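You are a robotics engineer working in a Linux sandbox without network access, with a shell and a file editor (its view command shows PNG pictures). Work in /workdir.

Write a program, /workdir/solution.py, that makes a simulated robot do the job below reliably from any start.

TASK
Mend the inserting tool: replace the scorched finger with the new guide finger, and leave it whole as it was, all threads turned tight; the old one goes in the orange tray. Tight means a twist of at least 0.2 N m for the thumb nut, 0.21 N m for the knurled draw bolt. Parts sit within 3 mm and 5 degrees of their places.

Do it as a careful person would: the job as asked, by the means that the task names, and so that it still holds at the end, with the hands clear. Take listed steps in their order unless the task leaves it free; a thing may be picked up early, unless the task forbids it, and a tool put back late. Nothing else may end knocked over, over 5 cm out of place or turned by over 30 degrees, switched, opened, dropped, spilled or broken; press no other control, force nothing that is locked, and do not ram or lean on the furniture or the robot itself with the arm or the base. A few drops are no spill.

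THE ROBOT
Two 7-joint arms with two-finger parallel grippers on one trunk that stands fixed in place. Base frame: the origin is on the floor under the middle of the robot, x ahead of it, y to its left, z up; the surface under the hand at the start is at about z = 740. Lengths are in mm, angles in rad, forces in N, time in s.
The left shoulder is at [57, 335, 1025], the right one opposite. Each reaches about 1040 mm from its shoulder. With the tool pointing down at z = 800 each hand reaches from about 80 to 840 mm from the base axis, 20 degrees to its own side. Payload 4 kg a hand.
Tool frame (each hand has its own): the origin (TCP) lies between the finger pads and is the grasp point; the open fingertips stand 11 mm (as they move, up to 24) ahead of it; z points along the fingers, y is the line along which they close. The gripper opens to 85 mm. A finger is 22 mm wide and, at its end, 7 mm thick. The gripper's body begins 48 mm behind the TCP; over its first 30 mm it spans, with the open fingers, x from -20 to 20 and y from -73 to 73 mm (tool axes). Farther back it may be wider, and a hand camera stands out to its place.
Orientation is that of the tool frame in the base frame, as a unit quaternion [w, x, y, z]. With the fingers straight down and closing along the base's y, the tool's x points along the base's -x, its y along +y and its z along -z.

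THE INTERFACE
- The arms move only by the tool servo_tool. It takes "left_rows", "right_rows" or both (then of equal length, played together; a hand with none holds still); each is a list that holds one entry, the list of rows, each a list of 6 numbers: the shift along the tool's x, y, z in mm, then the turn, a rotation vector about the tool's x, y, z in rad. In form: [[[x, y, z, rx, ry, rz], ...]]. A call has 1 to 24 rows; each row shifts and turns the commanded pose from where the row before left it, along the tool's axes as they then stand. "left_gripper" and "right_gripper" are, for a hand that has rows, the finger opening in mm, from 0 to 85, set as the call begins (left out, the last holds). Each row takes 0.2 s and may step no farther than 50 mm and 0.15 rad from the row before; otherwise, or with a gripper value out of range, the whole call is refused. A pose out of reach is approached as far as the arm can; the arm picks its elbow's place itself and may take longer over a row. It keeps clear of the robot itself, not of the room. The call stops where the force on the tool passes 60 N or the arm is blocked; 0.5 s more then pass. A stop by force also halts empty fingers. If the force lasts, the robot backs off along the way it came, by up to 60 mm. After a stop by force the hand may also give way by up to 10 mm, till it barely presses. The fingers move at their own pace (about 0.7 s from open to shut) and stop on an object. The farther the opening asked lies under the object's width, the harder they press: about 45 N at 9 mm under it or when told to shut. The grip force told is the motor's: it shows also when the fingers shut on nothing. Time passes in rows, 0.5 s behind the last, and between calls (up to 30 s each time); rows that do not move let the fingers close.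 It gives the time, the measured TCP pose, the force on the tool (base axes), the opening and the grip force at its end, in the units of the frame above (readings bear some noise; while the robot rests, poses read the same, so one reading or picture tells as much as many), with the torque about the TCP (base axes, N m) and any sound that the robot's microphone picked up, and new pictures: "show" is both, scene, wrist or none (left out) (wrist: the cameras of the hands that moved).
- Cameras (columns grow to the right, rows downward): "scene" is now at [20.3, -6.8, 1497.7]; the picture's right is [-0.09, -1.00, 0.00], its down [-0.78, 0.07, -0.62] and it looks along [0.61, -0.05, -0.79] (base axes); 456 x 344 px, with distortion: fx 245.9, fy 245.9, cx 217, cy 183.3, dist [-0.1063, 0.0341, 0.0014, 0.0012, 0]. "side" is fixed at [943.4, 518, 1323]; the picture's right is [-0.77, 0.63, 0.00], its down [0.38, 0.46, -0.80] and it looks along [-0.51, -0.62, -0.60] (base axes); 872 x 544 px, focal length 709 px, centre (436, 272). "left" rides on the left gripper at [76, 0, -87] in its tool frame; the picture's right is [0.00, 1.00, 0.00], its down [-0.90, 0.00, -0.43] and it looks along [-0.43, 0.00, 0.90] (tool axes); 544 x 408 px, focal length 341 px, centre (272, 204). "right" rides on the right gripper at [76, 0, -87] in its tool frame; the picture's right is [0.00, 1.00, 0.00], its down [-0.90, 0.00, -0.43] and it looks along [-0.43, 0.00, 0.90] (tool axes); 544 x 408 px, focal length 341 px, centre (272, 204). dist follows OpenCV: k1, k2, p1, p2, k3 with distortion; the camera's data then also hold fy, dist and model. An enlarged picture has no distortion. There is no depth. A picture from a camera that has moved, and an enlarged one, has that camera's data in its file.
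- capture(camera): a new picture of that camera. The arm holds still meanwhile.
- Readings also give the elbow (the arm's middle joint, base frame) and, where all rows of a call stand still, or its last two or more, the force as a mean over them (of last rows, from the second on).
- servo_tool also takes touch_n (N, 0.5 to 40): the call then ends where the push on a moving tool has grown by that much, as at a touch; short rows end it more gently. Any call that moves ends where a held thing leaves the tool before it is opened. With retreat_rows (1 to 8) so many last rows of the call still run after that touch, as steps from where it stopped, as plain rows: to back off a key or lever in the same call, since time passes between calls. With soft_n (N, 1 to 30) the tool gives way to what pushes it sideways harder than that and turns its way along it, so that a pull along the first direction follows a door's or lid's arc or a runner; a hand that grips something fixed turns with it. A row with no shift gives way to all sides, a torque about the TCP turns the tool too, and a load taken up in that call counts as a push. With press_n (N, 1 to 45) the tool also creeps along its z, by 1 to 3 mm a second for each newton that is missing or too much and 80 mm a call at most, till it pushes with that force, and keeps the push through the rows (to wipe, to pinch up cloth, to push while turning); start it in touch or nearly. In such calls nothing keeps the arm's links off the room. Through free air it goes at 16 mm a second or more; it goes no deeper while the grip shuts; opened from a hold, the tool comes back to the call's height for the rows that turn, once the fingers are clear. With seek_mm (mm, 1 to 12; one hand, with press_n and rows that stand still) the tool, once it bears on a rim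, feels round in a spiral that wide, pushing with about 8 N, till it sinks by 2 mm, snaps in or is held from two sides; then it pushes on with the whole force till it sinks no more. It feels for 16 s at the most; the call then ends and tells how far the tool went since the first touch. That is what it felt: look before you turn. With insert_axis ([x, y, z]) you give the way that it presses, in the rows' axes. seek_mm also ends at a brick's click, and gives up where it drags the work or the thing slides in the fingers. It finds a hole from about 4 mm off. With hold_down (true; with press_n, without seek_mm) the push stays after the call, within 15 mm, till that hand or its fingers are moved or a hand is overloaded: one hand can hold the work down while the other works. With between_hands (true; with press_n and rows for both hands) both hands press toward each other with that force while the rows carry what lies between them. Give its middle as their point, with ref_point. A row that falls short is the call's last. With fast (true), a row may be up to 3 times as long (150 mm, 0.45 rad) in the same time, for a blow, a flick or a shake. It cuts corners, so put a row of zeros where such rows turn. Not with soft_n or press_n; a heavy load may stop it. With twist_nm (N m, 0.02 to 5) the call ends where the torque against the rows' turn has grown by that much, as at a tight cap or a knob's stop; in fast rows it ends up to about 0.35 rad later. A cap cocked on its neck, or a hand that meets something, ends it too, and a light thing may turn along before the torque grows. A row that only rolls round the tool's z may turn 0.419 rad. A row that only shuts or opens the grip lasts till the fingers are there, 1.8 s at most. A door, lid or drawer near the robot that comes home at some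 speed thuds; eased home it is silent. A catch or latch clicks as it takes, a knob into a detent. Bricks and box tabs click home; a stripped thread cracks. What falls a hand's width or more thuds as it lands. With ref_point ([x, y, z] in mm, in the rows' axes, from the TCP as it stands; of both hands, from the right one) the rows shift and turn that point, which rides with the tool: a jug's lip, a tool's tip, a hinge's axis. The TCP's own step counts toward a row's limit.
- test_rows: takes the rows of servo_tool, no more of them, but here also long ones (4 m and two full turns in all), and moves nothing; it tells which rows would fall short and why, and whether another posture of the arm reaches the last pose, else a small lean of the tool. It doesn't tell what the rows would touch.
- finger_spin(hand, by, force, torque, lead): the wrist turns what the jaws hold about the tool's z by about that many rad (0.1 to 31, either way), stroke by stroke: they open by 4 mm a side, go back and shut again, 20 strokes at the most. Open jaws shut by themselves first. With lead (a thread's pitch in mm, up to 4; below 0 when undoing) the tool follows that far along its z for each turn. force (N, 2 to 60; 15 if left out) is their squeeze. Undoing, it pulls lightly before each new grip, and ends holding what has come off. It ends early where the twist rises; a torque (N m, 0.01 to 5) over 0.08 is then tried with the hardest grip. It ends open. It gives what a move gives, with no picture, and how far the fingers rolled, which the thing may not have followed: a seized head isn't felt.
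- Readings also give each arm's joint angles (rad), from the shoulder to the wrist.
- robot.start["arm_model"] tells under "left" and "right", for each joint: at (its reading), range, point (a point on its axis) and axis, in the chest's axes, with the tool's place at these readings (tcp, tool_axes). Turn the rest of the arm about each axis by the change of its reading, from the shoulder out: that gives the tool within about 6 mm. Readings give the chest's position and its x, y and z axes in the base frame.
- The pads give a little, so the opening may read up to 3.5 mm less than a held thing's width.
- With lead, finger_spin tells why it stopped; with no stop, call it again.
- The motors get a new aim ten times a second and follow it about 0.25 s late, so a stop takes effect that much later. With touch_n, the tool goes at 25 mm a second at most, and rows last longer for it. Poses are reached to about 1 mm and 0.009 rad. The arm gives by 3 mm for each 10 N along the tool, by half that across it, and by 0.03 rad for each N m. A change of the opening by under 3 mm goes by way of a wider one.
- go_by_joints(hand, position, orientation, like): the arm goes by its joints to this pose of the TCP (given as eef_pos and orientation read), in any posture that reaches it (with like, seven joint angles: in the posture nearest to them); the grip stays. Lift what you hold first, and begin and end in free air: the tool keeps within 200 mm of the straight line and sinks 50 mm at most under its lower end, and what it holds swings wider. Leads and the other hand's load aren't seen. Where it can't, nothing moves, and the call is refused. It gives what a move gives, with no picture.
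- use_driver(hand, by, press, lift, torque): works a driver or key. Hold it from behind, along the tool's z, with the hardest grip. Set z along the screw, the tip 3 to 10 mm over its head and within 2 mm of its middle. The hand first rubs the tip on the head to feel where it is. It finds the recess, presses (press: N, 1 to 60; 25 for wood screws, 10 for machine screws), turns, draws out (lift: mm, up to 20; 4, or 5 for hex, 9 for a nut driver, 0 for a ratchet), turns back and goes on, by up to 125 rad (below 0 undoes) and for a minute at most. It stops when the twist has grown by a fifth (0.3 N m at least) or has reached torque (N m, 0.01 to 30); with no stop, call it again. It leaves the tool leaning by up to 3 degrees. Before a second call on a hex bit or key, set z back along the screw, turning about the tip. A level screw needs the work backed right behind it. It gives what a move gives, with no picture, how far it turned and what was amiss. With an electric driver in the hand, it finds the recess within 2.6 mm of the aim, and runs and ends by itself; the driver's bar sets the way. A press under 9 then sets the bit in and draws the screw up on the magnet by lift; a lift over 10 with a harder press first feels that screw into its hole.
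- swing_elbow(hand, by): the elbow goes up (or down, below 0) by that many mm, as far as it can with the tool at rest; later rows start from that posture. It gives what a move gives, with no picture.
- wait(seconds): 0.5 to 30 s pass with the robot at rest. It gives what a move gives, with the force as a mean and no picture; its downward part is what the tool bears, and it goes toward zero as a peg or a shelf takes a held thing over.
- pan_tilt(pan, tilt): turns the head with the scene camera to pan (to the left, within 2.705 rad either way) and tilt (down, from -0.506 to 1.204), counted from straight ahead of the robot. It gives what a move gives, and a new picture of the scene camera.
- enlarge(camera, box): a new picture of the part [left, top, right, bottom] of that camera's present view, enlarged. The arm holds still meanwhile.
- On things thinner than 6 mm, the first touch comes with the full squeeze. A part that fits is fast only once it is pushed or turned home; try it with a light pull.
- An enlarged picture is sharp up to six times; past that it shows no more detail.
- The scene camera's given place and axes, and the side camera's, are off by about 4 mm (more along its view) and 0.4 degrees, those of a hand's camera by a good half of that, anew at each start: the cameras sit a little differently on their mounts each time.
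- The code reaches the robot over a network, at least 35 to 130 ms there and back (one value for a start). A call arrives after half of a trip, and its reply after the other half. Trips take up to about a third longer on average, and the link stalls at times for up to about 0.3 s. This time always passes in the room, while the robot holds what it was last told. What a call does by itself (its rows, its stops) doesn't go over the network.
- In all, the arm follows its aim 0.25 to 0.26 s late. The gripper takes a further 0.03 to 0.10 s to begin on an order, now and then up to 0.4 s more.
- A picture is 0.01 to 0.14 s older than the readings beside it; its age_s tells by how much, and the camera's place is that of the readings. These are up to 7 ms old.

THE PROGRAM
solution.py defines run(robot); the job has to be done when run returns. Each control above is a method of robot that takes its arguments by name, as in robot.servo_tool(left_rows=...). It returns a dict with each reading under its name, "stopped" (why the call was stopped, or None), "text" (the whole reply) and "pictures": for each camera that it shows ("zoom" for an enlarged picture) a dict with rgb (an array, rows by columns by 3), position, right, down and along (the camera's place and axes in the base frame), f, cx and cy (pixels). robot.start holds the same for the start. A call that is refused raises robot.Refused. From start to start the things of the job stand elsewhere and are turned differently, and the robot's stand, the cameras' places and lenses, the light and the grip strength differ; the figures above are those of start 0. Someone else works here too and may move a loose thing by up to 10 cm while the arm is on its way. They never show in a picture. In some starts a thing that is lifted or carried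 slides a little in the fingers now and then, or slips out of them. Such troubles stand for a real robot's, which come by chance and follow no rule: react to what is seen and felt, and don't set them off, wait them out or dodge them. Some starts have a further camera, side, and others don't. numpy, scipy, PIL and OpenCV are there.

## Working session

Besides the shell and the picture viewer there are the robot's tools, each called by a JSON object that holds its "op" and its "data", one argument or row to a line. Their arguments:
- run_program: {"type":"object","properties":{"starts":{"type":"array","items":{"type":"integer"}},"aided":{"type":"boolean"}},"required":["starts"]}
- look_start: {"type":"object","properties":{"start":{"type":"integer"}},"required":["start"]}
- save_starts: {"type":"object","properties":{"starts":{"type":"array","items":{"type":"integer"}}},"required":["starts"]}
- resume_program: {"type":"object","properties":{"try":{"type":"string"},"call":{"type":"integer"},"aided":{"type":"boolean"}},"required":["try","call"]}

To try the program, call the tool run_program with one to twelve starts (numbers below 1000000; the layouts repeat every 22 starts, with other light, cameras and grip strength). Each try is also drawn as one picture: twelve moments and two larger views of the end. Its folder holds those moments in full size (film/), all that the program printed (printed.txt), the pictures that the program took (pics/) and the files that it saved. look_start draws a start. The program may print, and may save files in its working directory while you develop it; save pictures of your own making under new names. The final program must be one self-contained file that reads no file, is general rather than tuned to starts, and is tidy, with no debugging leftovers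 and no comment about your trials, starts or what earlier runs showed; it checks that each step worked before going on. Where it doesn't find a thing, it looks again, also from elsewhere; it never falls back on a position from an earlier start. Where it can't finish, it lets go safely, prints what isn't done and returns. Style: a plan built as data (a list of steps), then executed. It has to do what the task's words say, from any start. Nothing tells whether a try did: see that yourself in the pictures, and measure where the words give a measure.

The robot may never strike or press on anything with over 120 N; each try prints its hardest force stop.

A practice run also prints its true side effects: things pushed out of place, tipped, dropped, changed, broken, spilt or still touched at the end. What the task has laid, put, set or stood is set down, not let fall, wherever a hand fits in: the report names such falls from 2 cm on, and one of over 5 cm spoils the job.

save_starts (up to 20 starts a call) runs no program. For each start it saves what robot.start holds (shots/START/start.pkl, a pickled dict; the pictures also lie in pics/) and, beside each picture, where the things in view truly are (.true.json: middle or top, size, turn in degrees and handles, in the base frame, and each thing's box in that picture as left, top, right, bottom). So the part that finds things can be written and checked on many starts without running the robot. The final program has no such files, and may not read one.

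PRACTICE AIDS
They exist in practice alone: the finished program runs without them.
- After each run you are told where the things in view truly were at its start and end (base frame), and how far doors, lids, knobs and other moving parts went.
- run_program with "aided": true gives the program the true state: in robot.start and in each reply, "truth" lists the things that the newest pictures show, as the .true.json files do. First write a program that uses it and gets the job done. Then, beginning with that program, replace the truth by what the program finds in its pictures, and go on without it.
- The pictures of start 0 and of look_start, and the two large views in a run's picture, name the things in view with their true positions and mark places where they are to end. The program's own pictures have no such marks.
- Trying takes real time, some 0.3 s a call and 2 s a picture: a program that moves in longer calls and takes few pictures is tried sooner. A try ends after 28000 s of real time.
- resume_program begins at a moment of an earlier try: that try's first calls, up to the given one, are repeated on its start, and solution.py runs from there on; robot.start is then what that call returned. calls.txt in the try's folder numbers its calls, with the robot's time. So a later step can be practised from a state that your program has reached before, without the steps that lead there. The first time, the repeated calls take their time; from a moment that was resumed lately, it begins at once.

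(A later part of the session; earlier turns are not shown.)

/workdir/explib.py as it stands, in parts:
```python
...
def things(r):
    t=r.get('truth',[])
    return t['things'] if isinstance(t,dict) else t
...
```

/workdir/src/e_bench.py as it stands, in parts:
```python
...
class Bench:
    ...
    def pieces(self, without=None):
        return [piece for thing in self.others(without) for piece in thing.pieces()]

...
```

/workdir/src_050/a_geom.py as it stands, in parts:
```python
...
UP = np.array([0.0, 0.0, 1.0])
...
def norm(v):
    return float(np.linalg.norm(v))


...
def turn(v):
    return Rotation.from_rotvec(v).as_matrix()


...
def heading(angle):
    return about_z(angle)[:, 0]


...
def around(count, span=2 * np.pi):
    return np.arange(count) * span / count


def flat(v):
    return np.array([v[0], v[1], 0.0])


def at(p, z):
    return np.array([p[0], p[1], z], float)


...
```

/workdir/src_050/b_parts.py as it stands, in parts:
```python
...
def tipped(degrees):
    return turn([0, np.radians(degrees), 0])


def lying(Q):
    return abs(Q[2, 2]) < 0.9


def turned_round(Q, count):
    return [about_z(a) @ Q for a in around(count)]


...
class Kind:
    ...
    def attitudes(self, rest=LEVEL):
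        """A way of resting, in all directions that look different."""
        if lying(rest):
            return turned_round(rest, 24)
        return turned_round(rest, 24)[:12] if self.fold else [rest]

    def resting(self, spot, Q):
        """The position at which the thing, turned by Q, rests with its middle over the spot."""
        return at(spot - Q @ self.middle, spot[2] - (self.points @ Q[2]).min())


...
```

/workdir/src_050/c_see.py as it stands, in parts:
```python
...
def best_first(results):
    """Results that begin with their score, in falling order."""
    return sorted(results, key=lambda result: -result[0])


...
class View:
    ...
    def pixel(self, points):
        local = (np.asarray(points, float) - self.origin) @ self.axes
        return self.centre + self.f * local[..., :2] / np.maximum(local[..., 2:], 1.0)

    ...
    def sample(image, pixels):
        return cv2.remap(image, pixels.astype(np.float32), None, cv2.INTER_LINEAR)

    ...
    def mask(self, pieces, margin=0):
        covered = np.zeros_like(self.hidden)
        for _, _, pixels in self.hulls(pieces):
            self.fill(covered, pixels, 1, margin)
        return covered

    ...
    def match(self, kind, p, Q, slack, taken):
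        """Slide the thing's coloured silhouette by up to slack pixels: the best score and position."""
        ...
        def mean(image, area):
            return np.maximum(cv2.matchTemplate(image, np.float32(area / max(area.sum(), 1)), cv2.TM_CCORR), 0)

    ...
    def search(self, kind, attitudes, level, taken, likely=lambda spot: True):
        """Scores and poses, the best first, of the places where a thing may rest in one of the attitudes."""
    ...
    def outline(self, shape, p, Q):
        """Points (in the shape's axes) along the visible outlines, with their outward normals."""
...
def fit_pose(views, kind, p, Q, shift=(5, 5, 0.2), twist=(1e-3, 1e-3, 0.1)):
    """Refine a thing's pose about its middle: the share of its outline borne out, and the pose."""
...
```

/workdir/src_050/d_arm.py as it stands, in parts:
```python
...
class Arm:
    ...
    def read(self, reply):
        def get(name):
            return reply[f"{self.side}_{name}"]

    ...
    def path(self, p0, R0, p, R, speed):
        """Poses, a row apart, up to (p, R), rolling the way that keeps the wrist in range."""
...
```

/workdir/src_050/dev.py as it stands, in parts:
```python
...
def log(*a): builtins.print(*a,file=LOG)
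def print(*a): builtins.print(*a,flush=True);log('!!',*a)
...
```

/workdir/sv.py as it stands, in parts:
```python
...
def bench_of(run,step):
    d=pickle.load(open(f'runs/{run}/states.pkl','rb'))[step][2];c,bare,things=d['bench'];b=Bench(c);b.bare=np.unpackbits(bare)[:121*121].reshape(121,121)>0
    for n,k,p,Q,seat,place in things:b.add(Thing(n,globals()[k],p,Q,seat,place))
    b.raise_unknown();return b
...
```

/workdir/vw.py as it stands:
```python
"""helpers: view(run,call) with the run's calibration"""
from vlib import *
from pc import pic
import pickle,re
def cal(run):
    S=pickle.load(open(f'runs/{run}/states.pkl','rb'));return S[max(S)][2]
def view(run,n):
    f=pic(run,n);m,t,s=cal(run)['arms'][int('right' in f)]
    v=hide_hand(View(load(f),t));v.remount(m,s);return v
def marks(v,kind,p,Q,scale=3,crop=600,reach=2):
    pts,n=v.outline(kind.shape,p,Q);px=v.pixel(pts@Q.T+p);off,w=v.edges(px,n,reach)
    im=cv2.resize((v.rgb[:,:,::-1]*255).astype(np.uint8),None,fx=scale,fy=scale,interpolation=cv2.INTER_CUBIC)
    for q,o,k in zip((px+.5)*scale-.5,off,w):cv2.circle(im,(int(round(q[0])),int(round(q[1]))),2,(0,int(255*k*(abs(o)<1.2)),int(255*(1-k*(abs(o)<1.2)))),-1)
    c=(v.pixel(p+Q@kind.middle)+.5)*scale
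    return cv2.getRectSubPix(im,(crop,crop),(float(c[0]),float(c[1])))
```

View /workdir/v/a.png

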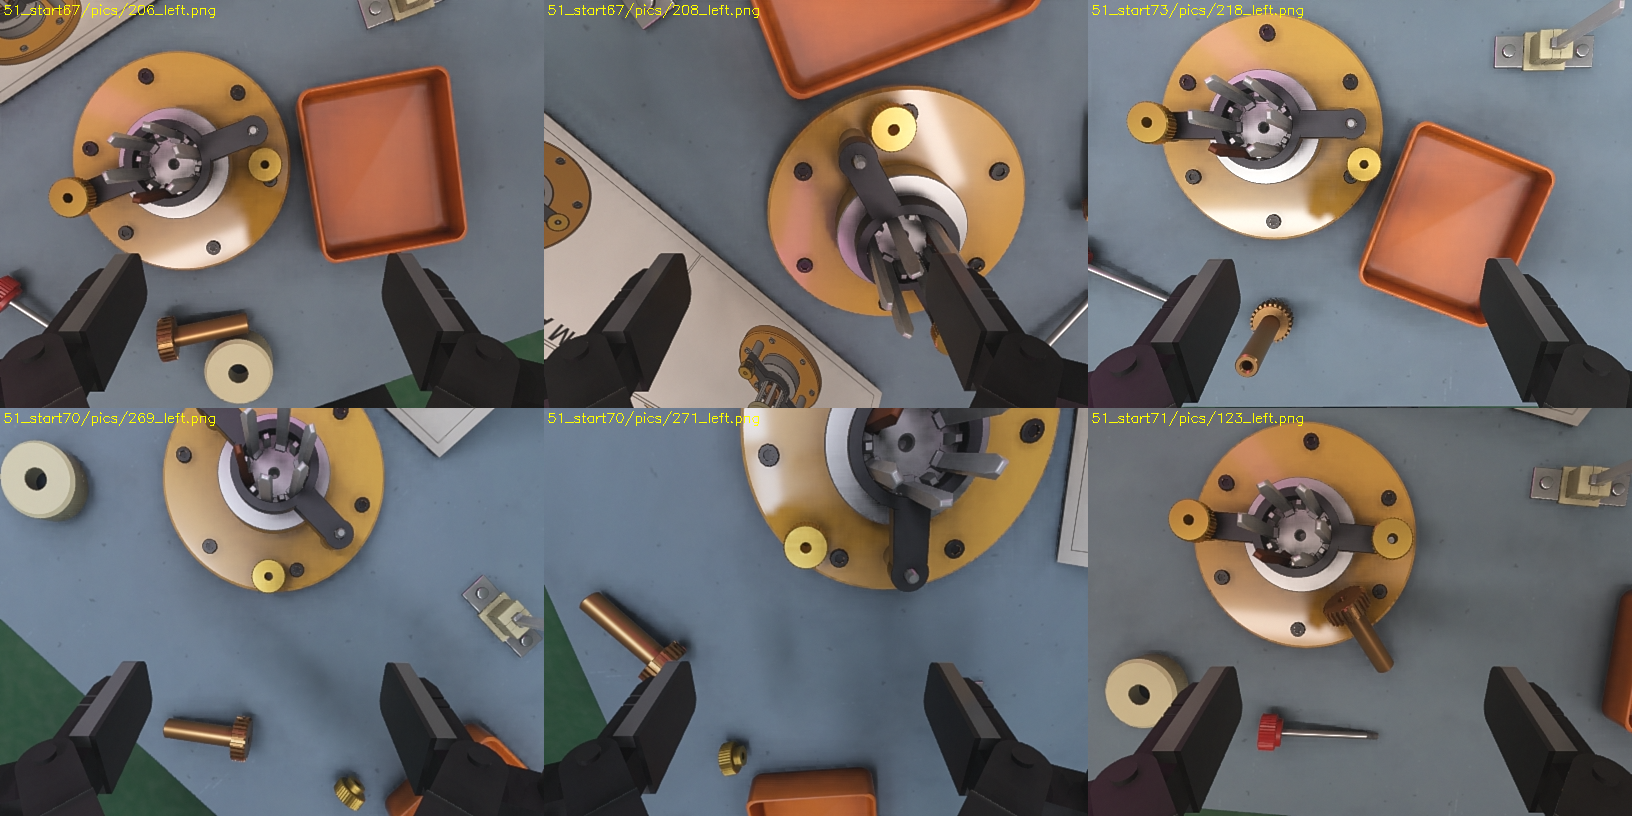

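```bash
cd /workdir; cat > t10.py <<'EOF'
from sv import *
def doubled(v):
    return np.stack([v[..., 0] ** 2 - v[..., 1] ** 2, 2 * v[..., 0] * v[..., 1]], -1)
def grain(self,taken,g0=float(os.environ.get('G0',2.0))):
    slopes = np.stack([cv2.Sobel(self.lab, -1, *way, scale=1 / 8) for way in ((1, 0), (0, 1))], -1)
    field = doubled(slopes).sum(2)
    field = field / (np.linalg.norm(field, axis=2, keepdims=True) + g0 ** 2)
    return cv2.GaussianBlur(field * ((taken | self.hidden) == 0)[..., None], (0, 0), 1)
def by_outline(views, masks, kind, patches):
    grains, tries = [grain(view,taken) for view, taken in zip(views, masks)], []
    for Q, spots in itertools.product([Q for rest in kind.rests for Q in kind.attitudes(rest)], patches):
        p, shifts, score, count = kind.resting(spots.mean(0), Q), spots - spots.mean(0), 0, 0
        for view, g in zip(views, grains):
            points, normals = view.outline(kind.shape, p, Q)
            if len(points):
                score = score + np.sum(view.sample(g, view.pixel(points @ Q.T + p + shifts[:, None])) * doubled(normals), (1, 2))
                count += len(points)
        if count:tries.append((score.max() / np.sqrt(count), p + shifts[score.argmax()], Q, score.max()/count))
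    return best_first(tries)
def pairs(run):
    L=open(f'runs/{run}/log.txt').read().split('\n');caps=[]
    for i,l in enumerate(L):
        if l.startswith('=== '):step=int(l.split()[1])
        m=re.match(r'> study (.*?) \[(.*?)\]',l)
        if m:name,mid,caps=m[1],np.array(m[2].split(),float),[]
        m=re.match(r'  #(\d+) capture (left|right)',l)
        if m:caps.append(int(m[1]))
        if l.startswith('> from_two'):
            t=next((re.search(r'at \[(.*?)\] yaw (\S+) .* tilt (\d+)',x) for x in L[i:] if x.startswith('> located '+name) and 'TRUE' in x),None)
            yield run,step,name,mid,caps[-2:],l[17:21],t and np.array(eval(t[1])),t and (float(t[2]),int(t[3]))
def one(c):
    run,step,name,mid,caps,old,tp,ta=c
    if run=='050_start68':tp=np.array([389,657,790.])
    b=bench_of(run,step);th=b.things[name];th.place='lost';body=b.things["tool's body"];kind=th.kind
    if norm(flat(mid-body.p))>105:return
    V=[view(run,k) for k in caps];t=time.time()
    masks=[v.mask([pc for pc in b.pieces() if pc.solid and not pc.floor],margin=2) for v in V]
    patches=[np.array([body.p+13.6*UP+r*heading(a+d) for r in np.arange(48,92,2.5) for d in around(14,np.pi/6)]) for a in around(12)]
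    T=by_outline(V,masks,kind,patches);out=[]
    for s,p,Q,m in T[:3]:
        su,p2,Q2=fit_pose(V,kind,p,Q,(5,5,1.5),(0.05,0.05,0.1))
        out.append(f"{s:.1f}/{m:.2f}/{su:.2f}@{norm(p2+Q2@kind.middle-tp) if tp is not None else -1:.0f}t{np.degrees(np.arccos(np.clip(Q2[2,2],-1,1))):.0f}")
    return f"{run[-7:]} {caps[0]} {name[:10]:10} old {old} aim {norm(flat(mid-tp)) if tp is not None else -1:.0f} r {norm(flat(tp-body.p)) if tp is not None else -1:.0f} t{ta and ta[1]} | "+'  '.join(out)+f' {time.time()-t:.0f}s'
if __name__=='__main__':
    from multiprocessing import Pool
    C=[c for r in sys.argv[1:] for c in pairs(r)]
    with Pool(2) as P:
        for r in P.imap(one,C):
            if r:print(r,flush=True)
EOF
OMP_NUM_THREADS=1 timeout 550 python3 t10.py 050_start68 051_start{67,68,70,71,72,73,74,75}
```

```text
start68 107 stripper   old 0.09 aim 21 r 65 tNone | 6.4/0.42/0.62@1t0  2.8/0.19/0.18@30t97  2.8/0.19/0.12@54t98 1s
start68 119 stripper   old 0.11 aim 4 r 65 tNone | 5.8/0.41/0.67@1t0  2.8/0.23/0.18@86t98  2.8/0.19/0.12@77t98 1s
start67 172 first nut  old 0.21 aim 47 r 65 t0 | 4.9/0.45/0.64@2t1  2.8/0.28/0.29@2t91  2.7/0.26/0.32@3t90 1s
start67 182 first nut  old 0.08 aim 7 r 65 t0 | 3.8/0.35/0.66@2t1  2.5/0.24/0.29@7t88  2.4/0.23/0.31@7t90 1s
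start67 188 first nut  old 0.12 aim 134 r 65 t0 | 2.4/0.24/0.14@117t90  2.4/0.23/0.15@116t90  2.2/0.20/0.10@117t90 1s
start67 194 first nut  old 0.12 aim 98 r 65 t0 | 3.1/0.34/0.65@1t1  2.4/0.23/0.28@2t179  2.3/0.26/0.21@6t90 1s
start67 198 first nut  old 0.11 aim 21 r 65 t0 | 4.2/0.39/0.67@1t1  2.7/0.26/0.32@7t90  2.7/0.26/0.39@2t90 1s
start67 231 first nut  old 0.08 aim 138 r 65 t0 | 2.8/0.27/0.19@115t90  2.4/0.24/0.20@116t89  2.3/0.21/0.13@136t91 1s
start67 237 first nut  old 0.09 aim 7 r 65 t0 | 4.2/0.39/0.71@1t1  3.1/0.30/0.40@7t89  2.8/0.27/0.34@7t88 1s
start68 100 stripper   old 0.10 aim 12 r 60 t0 | 5.9/0.42/0.62@2t0  2.7/0.19/0.10@71t98  2.7/0.18/0.10@81t98 1s
start68 106 stripper   old 0.12 aim 29 r 60 t0 | 6.3/0.41/0.62@2t0  2.6/0.17/0.09@137t98  2.6/0.21/0.12@93t99 1s
start68 121 stripper   old 0.11 aim 25 r 60 t0 | 6.1/0.40/0.68@2t0  2.8/0.21/0.14@52t97  2.8/0.18/0.12@57t98 1s
start68 128 stripper   old 0.15 aim 23 r 60 t0 | 4.3/0.28/0.58@1t0  3.6/0.28/0.18@57t98  3.3/0.26/0.19@61t98 1s
start68 144 stripper   old 0.16 aim 11 r 60 t0 | 5.7/0.40/0.63@1t0  2.6/0.21/0.13@146t98  2.6/0.21/0.12@91t98 1s
start70 167 first nut  old 0.14 aim 38 r 62 t0 | 3.0/0.29/0.20@108t89  2.8/0.27/0.19@114t92  2.3/0.23/0.22@37t89 1s
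start70 230 second nut old 0.22 aim 50 r 62 t0 | 5.8/0.55/0.62@68t2  3.9/0.39/0.40@67t89  3.9/0.30/0.23@69t179 1s
start70 236 second nut old 0.03 aim 116 r 62 t0 | 5.1/0.47/0.88@69t5  3.9/0.31/0.40@69t176  3.3/0.32/0.42@67t91 1s
start70 240 second nut old 0.07 aim 109 r 62 t0 | 5.9/0.65/0.81@67t1  5.3/0.60/0.36@64t90  5.2/0.59/0.37@69t87 1s
start70 246 second nut old 0.11 aim 18 r 62 t0 | 6.2/0.58/0.75@68t0  4.5/0.44/0.34@65t91  4.4/0.43/0.28@66t89 1s
start70 250 second nut old 0.12 aim 22 r 62 t0 | 6.1/0.57/0.78@68t1  5.6/0.56/0.38@69t90  5.6/0.54/0.31@64t91 1s
start70 256 second nut old 0.13 aim 56 r 62 t0 | 6.2/0.58/0.71@68t1  4.4/0.43/0.47@65t88  4.3/0.42/0.33@66t89 1s
start70 266 second nut old 0.11 aim 65 r 62 t0 | 6.1/0.57/0.60@69t0  4.1/0.40/0.31@65t89  4.0/0.39/0.31@67t89 1s
start70 276 second nut old 0.08 aim 90 r 62 t0 | 5.6/0.52/0.89@69t2  4.3/0.33/0.40@68t179  4.2/0.41/0.35@66t92 1s
start70 280 second nut old 0.03 aim 104 r 62 t0 | 3.9/0.48/0.72@67t1  3.5/0.33/0.44@64t90  3.5/0.45/0.44@71t91 1s
start70 298 second nut old 0.04 aim 86 r 62 t0 | 4.5/0.51/0.00@68t0  4.1/0.49/0.00@67t90  3.8/0.46/0.00@65t90 1s
start70 302 second nut old 0.03 aim 89 r 62 t0 | 6.3/0.65/0.76@68t1  4.5/0.47/0.36@68t89  4.4/0.41/0.38@63t91 1s
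start71 100 stripper   old 0.23 aim 6 r 87 t112 | 3.7/0.24/0.26@9t98  3.4/0.24/0.15@46t98  3.0/0.21/0.17@37t97 1s
start71 116 stripper   old 0.10 aim 98 r 87 t112 | 2.8/0.19/0.26@11t97  2.8/0.18/0.13@39t98  2.6/0.20/0.14@34t99 1s
start71 120 stripper   old 0.06 aim 129 r 87 t112 | 2.6/0.21/0.14@178t98  2.5/0.17/0.12@170t98  2.5/0.16/0.12@96t99 1s
start71 128 stripper   old 0.10 aim 76 r 87 t112 | 3.8/0.25/0.26@5t97  3.5/0.23/0.21@6t96  3.0/0.20/0.24@15t101 1s
start72 108 stripper   old 0.46 aim 6 r 78 t0 | 6.2/0.44/0.66@1t0  3.5/0.24/0.23@84t98  3.2/0.22/0.25@72t95 1s
start72 256 second nut old 0.35 aim 2 r 94 t138 | 2.8/0.21/0.30@7t179  2.7/0.26/0.17@113t88  2.5/0.23/0.30@7t1 1s
start72 262 second nut old 0.09 aim 166 r 94 t138 | 2.2/0.21/0.20@160t89  2.0/0.21/0.15@133t90  1.9/0.24/0.12@110t90 1s
start72 268 second nut old 0.08 aim 76 r 94 t138 | 3.6/0.29/0.32@5t180  2.7/0.27/0.29@12t89  2.6/0.26/0.28@12t90 1s
start73 107 stripper   old 0.48 aim 5 r 62 t0 | 5.9/0.41/0.68@1t0  3.2/0.24/0.13@80t98  2.9/0.20/0.48@2t3 1s
start73 184 first nut  old 0.15 aim 47 r 73 t0 | 3.7/0.34/0.61@2t2  2.8/0.27/0.23@6t91  2.8/0.27/0.24@6t89 1s
start73 194 first nut  old 0.12 aim 141 r 73 t0 | 2.5/0.24/0.22@146t92  2.3/0.22/0.12@101t90  2.2/0.21/0.17@140t89 1s
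start73 200 first nut  old 0.12 aim 40 r 73 t0 | 4.6/0.41/0.65@2t1  2.8/0.21/0.39@4t174  2.7/0.25/0.33@6t89 1s
start73 206 first nut  old 0.12 aim 144 r 73 t0 | 2.6/0.25/0.16@117t90  2.5/0.24/0.19@120t90  2.5/0.24/0.20@117t87 1s
start73 210 first nut  old 0.17 aim 27 r 73 t0 | 4.1/0.38/0.70@2t1  2.9/0.22/0.42@1t176  2.2/0.21/0.35@5t90 1s
start73 218 first nut  old 0.13 aim 131 r 73 t0 | 2.4/0.23/0.22@123t90  2.2/0.21/0.12@125t91  2.1/0.20/0.15@132t89 1s
start73 232 first nut  old 0.07 aim 147 r 73 t0 | 2.4/0.25/0.12@110t90  2.3/0.22/0.13@112t90  2.2/0.23/0.14@109t89 1s
start73 236 first nut  old 0.20 aim 132 r 73 t0 | 2.4/0.23/0.34@118t88  2.2/0.21/0.10@106t89  2.0/0.19/0.16@90t90 1s
start74 100 stripper   old 0.51 aim 1 r 81 t0 | 6.2/0.44/0.60@3t0  2.8/0.20/0.13@114t98  2.8/0.24/0.18@118t98 1s
start74 173 first nut  old 0.13 aim 163 r 94 t27 | 2.1/0.20/0.25@163t92  2.0/0.19/0.14@159t1  2.0/0.19/0.17@168t88 1s
start74 177 first nut  old 0.07 aim 55 r 94 t27 | 2.7/0.26/0.33@13t89  2.4/0.23/0.25@13t89  2.4/0.23/0.20@15t91 1s
start74 191 first nut  old 0.39 aim 5 r 94 t27 | 3.0/0.28/0.25@13t89  2.7/0.26/0.30@13t88  2.4/0.22/0.11@41t0 1s
start75 244 second nut old 0.05 aim 245 r 245 t180 | 2.3/0.18/0.07@189t179  2.3/0.22/0.14@286t90  2.2/0.17/0.16@237t179 1s
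start75 250 second nut old 0.07 aim 226 r 245 t180 | 2.2/0.22/0.23@214t90  2.2/0.21/0.21@215t90  2.0/0.20/0.17@246t90 1s
start75 254 second nut old 0.07 aim 289 r 245 t180 | 2.1/0.19/0.13@290t90  2.0/0.20/0.13@276t90  2.0/0.20/0.14@237t93 1s
start75 264 second nut old 0.06 aim 257 r 245 t180 | 2.5/0.23/0.15@219t89  2.3/0.22/0.20@197t91  2.2/0.17/0.15@246t178 1s
start75 274 second nut old 0.09 aim 209 r 245 t180 | 2.0/0.20/0.13@223t90  1.9/0.18/0.14@223t90  1.8/0.18/0.14@214t90 1s
start75 280 second nut old 0.10 aim 316 r 245 t180 | 2.2/0.21/0.14@219t90  2.1/0.20/0.14@224t90  2.0/0.19/0.13@225t90 1s
```

```bash
cd /workdir; cat > t11.py <<'EOF'
from t10 import *
def fine(kind,rest):
    """the rest, and propped up"""
    if lying(rest):
        return [Q for a in (0,-14,14) for Q in turned_round(tipped(a)@rest,48)]
    base=turned_round(rest,72)[:36] if kind.fold else [rest]
    return base+[turn(0.4*heading(a))@Q for Q in base[::3] for a in around(10 if not kind.fold else 4)]
def by_outline2(views,masks,kind,poses,shifts):
    grains, tries = [grain(view,taken) for view, taken in zip(views, masks)], []
    for p,Q in poses:
        score=count=0
        for view, g in zip(views, grains):
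            points, normals = view.outline(kind.shape, p, Q)
            if len(points):
                points,normals=points[::2],normals[::2]
                score = score + np.sum(view.sample(g, view.pixel(points @ Q.T + p + shifts[:, None])) * doubled(normals), (1, 2))
                count += len(points)
        if count:tries.append((score.max() / np.sqrt(count), p + shifts[score.argmax()], Q))
    return best_first(tries)
def one(c):
    run,step,name,mid,caps,old,tp,ta=c
    if run=='050_start68':tp=np.array([389,657,790.])
    if tp is None or norm(flat(mid-tp))>14:
        if caps[0]%5:return
    b=bench_of(run,step);th=b.things.get(name)
    if th is None:return
    th.place='lost';body=b.things["tool's body"];kind=th.kind
    V=[view(run,k) for k in caps];t=time.time()
    masks=[v.mask([pc for pc in b.pieces() if pc.solid and not pc.floor],margin=2) for v in V]
    s=np.arange(-12,13,2.);shifts=np.array(list(itertools.product(s,s,(0,4.5,9,13.6))))
    poses=[(kind.resting(at(mid,body.p[2]),Q),Q) for r in kind.rests for Q in fine(kind,r)]
    T=by_outline2(V,masks,kind,poses,shifts);out=[]
    for s,p,Q in T[:3]:
        su,p2,Q2=fit_pose(V,kind,p,Q,(3,3,3),(0.1,0.1,0.1))
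        out.append(f"{s:.1f}/{su:.2f}@{norm(p2+Q2@kind.middle-tp) if tp is not None else -1:.0f}t{np.degrees(np.arccos(np.clip(Q2[2,2],-1,1))):.0f}")
    return f"{run[:3]}_{run[-2:]} {caps[0]} {name[:10]:10} old {old} aim {norm(flat(mid-tp)) if tp is not None else -1:.0f} r {norm(flat(tp-body.p)) if tp is not None else -1:.0f} t{ta and ta[1]} | "+'  '.join(out)+f' {time.time()-t:.0f}s'
if __name__=='__main__':
    from multiprocessing import Pool
    C=[c for g in sys.argv[1:] for r in sorted(glob.glob('runs/'+g+'_*')) for c in pairs(os.path.basename(r))]
    with Pool(2) as P:
        for r in P.imap(one,C):
            if r:print(r,flush=True)
EOF
OMP_NUM_THREADS=1 timeout 560 python3 t11.py 050 051
```

```text
050_66 75 draw bolt  old 0.36 aim 2 r 192 t82 | 7.2/0.50@3t82  5.6/0.37@7t91  5.2/0.46@3t83 1s
050_66 175 first nut  old 0.09 aim 127 r 150 t180 | 0.9/0.12@136t104  0.9/0.11@138t103  0.8/0.15@137t83 0s
050_66 185 first nut  old 0.51 aim 4 r 150 t180 | 6.0/0.56@1t176  5.9/0.65@6t5  5.4/0.39@4t157 0s
050_66 279 scorched f old 0.59 aim 1 r 105 t93 | 6.7/0.66@2t95  6.7/0.79@1t88  6.7/0.70@3t84 1s
050_66 294 scorched f old 0.53 aim 1 r 105 t93 | 6.5/0.70@7t85  6.5/0.71@7t93  6.4/0.70@3t86 1s
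050_66 309 scorched f old 0.58 aim 2 r 108 t93 | 6.5/0.77@4t84  6.5/0.70@4t96  6.3/0.73@2t86 1s
050_66 322 scorched f old 0.58 aim 2 r 108 t93 | 6.6/0.78@4t84  6.5/0.72@3t95  6.4/0.73@2t86 1s
050_66 334 scorched f old 0.56 aim 1 r 108 t93 | 6.7/0.79@3t85  6.5/0.78@2t88  6.3/0.70@3t93 1s
050_66 358 scorched f old 0.53 aim 2 r 220 t93 | 5.5/0.67@0t90  5.2/0.65@2t81  5.0/0.65@2t101 1s
050_66 479 first nut  old 0.56 aim 2 r 160 t180 | 5.9/0.62@1t179  5.8/0.61@5t4  5.4/0.35@4t155 0s
050_67 83 guide cap  old 0.66 aim 3 r 90 t23 | 7.1/0.87@2t23  7.0/0.83@2t23  6.0/0.87@2t23 1s
050_67 228 second nut old 0.52 aim 1 r 165 t90 | 3.4/0.54@1t89  3.2/0.54@1t90  3.0/0.55@1t89 0s
050_67 270 scorched f old 0.55 aim 1 r 158 t90 | 5.4/0.78@1t88  5.2/0.73@2t90  5.0/0.77@1t86 1s
050_68 119 stripper   old 0.11 aim 4 r 65 tNone | 4.7/0.64@1t0  3.5/0.27@14t23  2.3/0.31@13t21 1s
050_69 89 guide cap  old 0.70 aim 1 r 135 t90 | 5.6/0.86@1t91  5.5/0.84@1t91  5.4/0.80@0t89 1s
050_69 107 stripper   old 0.51 aim 1 r 116 t0 | 6.4/0.58@2t1  2.8/0.24@13t20  2.5/0.18@17t26 1s
050_69 257 scorched f old 0.47 aim 2 r 48 t93 | 3.8/0.40@1t80  3.8/0.35@4t85  3.8/0.58@1t86 1s
050_71 155 first nut  old 0.60 aim 1 r 114 t0 | 6.6/0.67@1t1  6.1/0.60@3t19  5.9/0.60@2t15 0s
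050_71 249 scorched f old 0.52 aim 1 r 254 t90 | 6.4/0.77@1t90  6.1/0.67@2t90  5.9/0.64@3t99 1s
050_71 271 scorched f old 0.60 aim 1 r 328 t90 | 5.8/0.77@2t89  5.3/0.70@2t87  5.2/0.70@4t101 1s
050_71 292 new finger old 0.56 aim 1 r 159 t93 | 4.6/0.60@5t93  4.5/0.65@1t93  4.5/0.56@4t84 1s
051_66 109 stripper   old 0.57 aim 1 r 126 t0 | 6.5/0.67@1t1  2.9/0.24@15t25  2.6/0.28@7t21 1s
051_66 173 first nut  old 0.45 aim 2 r 96 t90 | 3.5/0.58@2t90  3.0/0.46@2t81  2.9/0.45@4t100 0s
051_66 184 first nut  old 0.40 aim 1 r 96 t90 | 3.4/0.55@2t90  2.9/0.31@2t78  2.8/0.38@4t75 0s
051_66 201 first nut  old 0.45 aim 1 r 96 t90 | 3.3/0.53@3t90  3.0/0.42@3t101  2.9/0.36@4t154 0s
051_66 213 first nut  old 0.46 aim 1 r 96 t90 | 3.6/0.54@3t90  3.1/0.59@3t90  3.0/0.33@5t160 0s
051_66 225 first nut  old 0.48 aim 1 r 96 t90 | 3.7/0.50@2t90  3.0/0.59@1t90  2.9/0.35@4t104 0s
051_66 237 first nut  old 0.40 aim 1 r 96 t90 | 3.4/0.58@4t92  2.9/0.53@3t91  2.9/0.45@4t77 0s
051_66 272 first nut  old 0.42 aim 0 r 96 t90 | 3.3/0.52@3t90  2.9/0.27@5t156  2.9/0.40@3t81 0s
051_66 284 first nut  old 0.40 aim 1 r 96 t90 | 3.6/0.62@4t90  2.9/0.32@4t73  2.9/0.38@2t78 0s
051_67 109 stripper   old 0.50 aim 1 r 137 t99 | 4.2/0.70@2t101  3.4/0.69@2t101  3.1/0.72@2t101 1s
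051_67 182 first nut  old 0.08 aim 7 r 65 t0 | 3.2/0.64@2t2  2.9/0.52@1t17  2.9/0.50@2t19 0s
051_67 237 first nut  old 0.09 aim 7 r 65 t0 | 2.9/0.58@2t17  2.9/0.69@1t2  2.8/0.54@1t16 0s
051_68 100 stripper   old 0.10 aim 12 r 60 t0 | 4.1/0.62@2t0  2.6/0.26@13t21  2.0/0.27@13t23 1s
051_68 144 stripper   old 0.16 aim 11 r 60 t0 | 4.3/0.61@1t0  2.6/0.22@13t21  2.5/0.34@14t25 1s
051_69 114 stripper   old 0.11 aim 12 r 66 t0 | 1.7/0.23@84t113  1.6/0.22@84t112  1.5/0.20@87t99 1s
051_70 100 stripper   old 0.64 aim 18 r 193 t99 | 5.8/0.77@18t100  5.7/0.73@18t100  4.8/0.52@17t106 1s
051_70 230 second nut old 0.22 aim 50 r 62 t0 | 4.9/0.57@68t20  4.7/0.69@68t3  4.7/0.61@68t19 0s
051_70 240 second nut old 0.07 aim 109 r 62 t0 | 1.2/0.17@120t91  1.2/0.13@120t90  1.2/0.15@115t108 0s
051_70 250 second nut old 0.12 aim 22 r 62 t0 | 2.2/0.28@56t88  2.2/0.24@54t80  2.1/0.29@58t92 0s
051_70 260 second nut old 0.13 aim 218 r 62 t0 | 1.7/0.23@228t95  1.2/0.25@228t95  1.2/0.20@228t88 0s
051_70 270 second nut old 0.12 aim 301 r 62 t0 | 2.7/0.42@317t106  2.5/0.33@310t104  2.5/0.41@313t74 0s
051_70 280 second nut old 0.03 aim 104 r 62 t0 | 2.4/0.25@125t87  2.2/0.36@122t77  1.9/0.29@125t86 0s
051_70 290 second nut old 0.10 aim 231 r 62 t0 | 1.3/0.15@225t103  1.2/0.19@245t76  1.2/0.29@240t104 0s
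051_71 100 stripper   old 0.23 aim 6 r 87 t112 | 5.3/0.69@1t114  3.8/0.66@1t114  3.5/0.41@8t96 1s
051_71 120 stripper   old 0.06 aim 129 r 87 t112 | 2.0/0.12@148t98  1.9/0.13@128t109  1.8/0.08@147t111 1s
051_72 108 stripper   old 0.46 aim 6 r 78 t0 | 4.2/0.65@1t0  2.3/0.24@12t21  2.3/0.21@40t98 1s
051_72 194 first nut  old 0.53 aim 5 r 209 t180 | 5.5/0.58@1t178  5.5/0.51@5t4  5.0/0.64@4t18 0s
051_72 256 second nut old 0.35 aim 2 r 94 t138 | 4.2/0.40@1t153  4.0/0.53@4t25  3.9/0.47@7t23 0s
051_73 107 stripper   old 0.48 aim 5 r 62 t0 | 4.4/0.63@1t0  2.6/0.30@12t21  2.4/0.25@13t21 1s
051_73 190 first nut  old 0.19 aim 51 r 73 t0 | 1.2/0.14@66t90  1.0/0.15@67t95  1.0/0.15@64t89 0s
051_73 200 first nut  old 0.12 aim 40 r 73 t0 | 1.6/0.29@26t105  1.6/0.21@36t104  1.6/0.23@38t103 0s
051_73 210 first nut  old 0.17 aim 27 r 73 t0 | 0.8/0.20@24t91  0.8/0.14@20t75  0.8/0.15@18t88 0s
051_74 100 stripper   old 0.51 aim 1 r 81 t0 | 4.6/0.60@3t0  2.4/0.26@14t21  2.3/0.19@12t22 1s
051_74 185 first nut  old 0.10 aim 57 r 94 t27 | 1.6/0.23@70t93  1.5/0.14@71t78  1.3/0.23@69t94 0s
051_74 191 first nut  old 0.39 aim 5 r 94 t27 | 6.2/0.65@3t28  5.7/0.59@4t25  5.1/0.44@5t23 0s
051_74 279 second nut old 0.63 aim 5 r 256 t0 | 6.1/0.67@2t1  5.9/0.59@3t18  5.9/0.56@1t16 0s
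051_74 301 clamp ring old 0.65 aim 3 r 194 t0 | 8.0/0.70@3t1  5.9/0.71@3t1  5.6/0.44@3t3 1s
051_75 106 stripper   old 0.50 aim 2 r 109 t112 | 5.2/0.76@1t114  3.6/0.43@10t108  3.3/0.35@10t93 1s
051_75 182 first nut  old 0.47 aim 3 r 245 t180 | 5.2/0.54@2t177  5.2/0.53@4t2  4.7/0.43@3t20 0s
051_75 250 second nut old 0.07 aim 226 r 245 t180 | 2.2/0.20@219t78  2.0/0.26@216t104  2.0/0.22@220t103 0s
051_75 280 second nut old 0.10 aim 316 r 245 t180 | 1.7/0.18@319t103  1.6/0.30@313t78  1.6/0.23@319t103 0s
```

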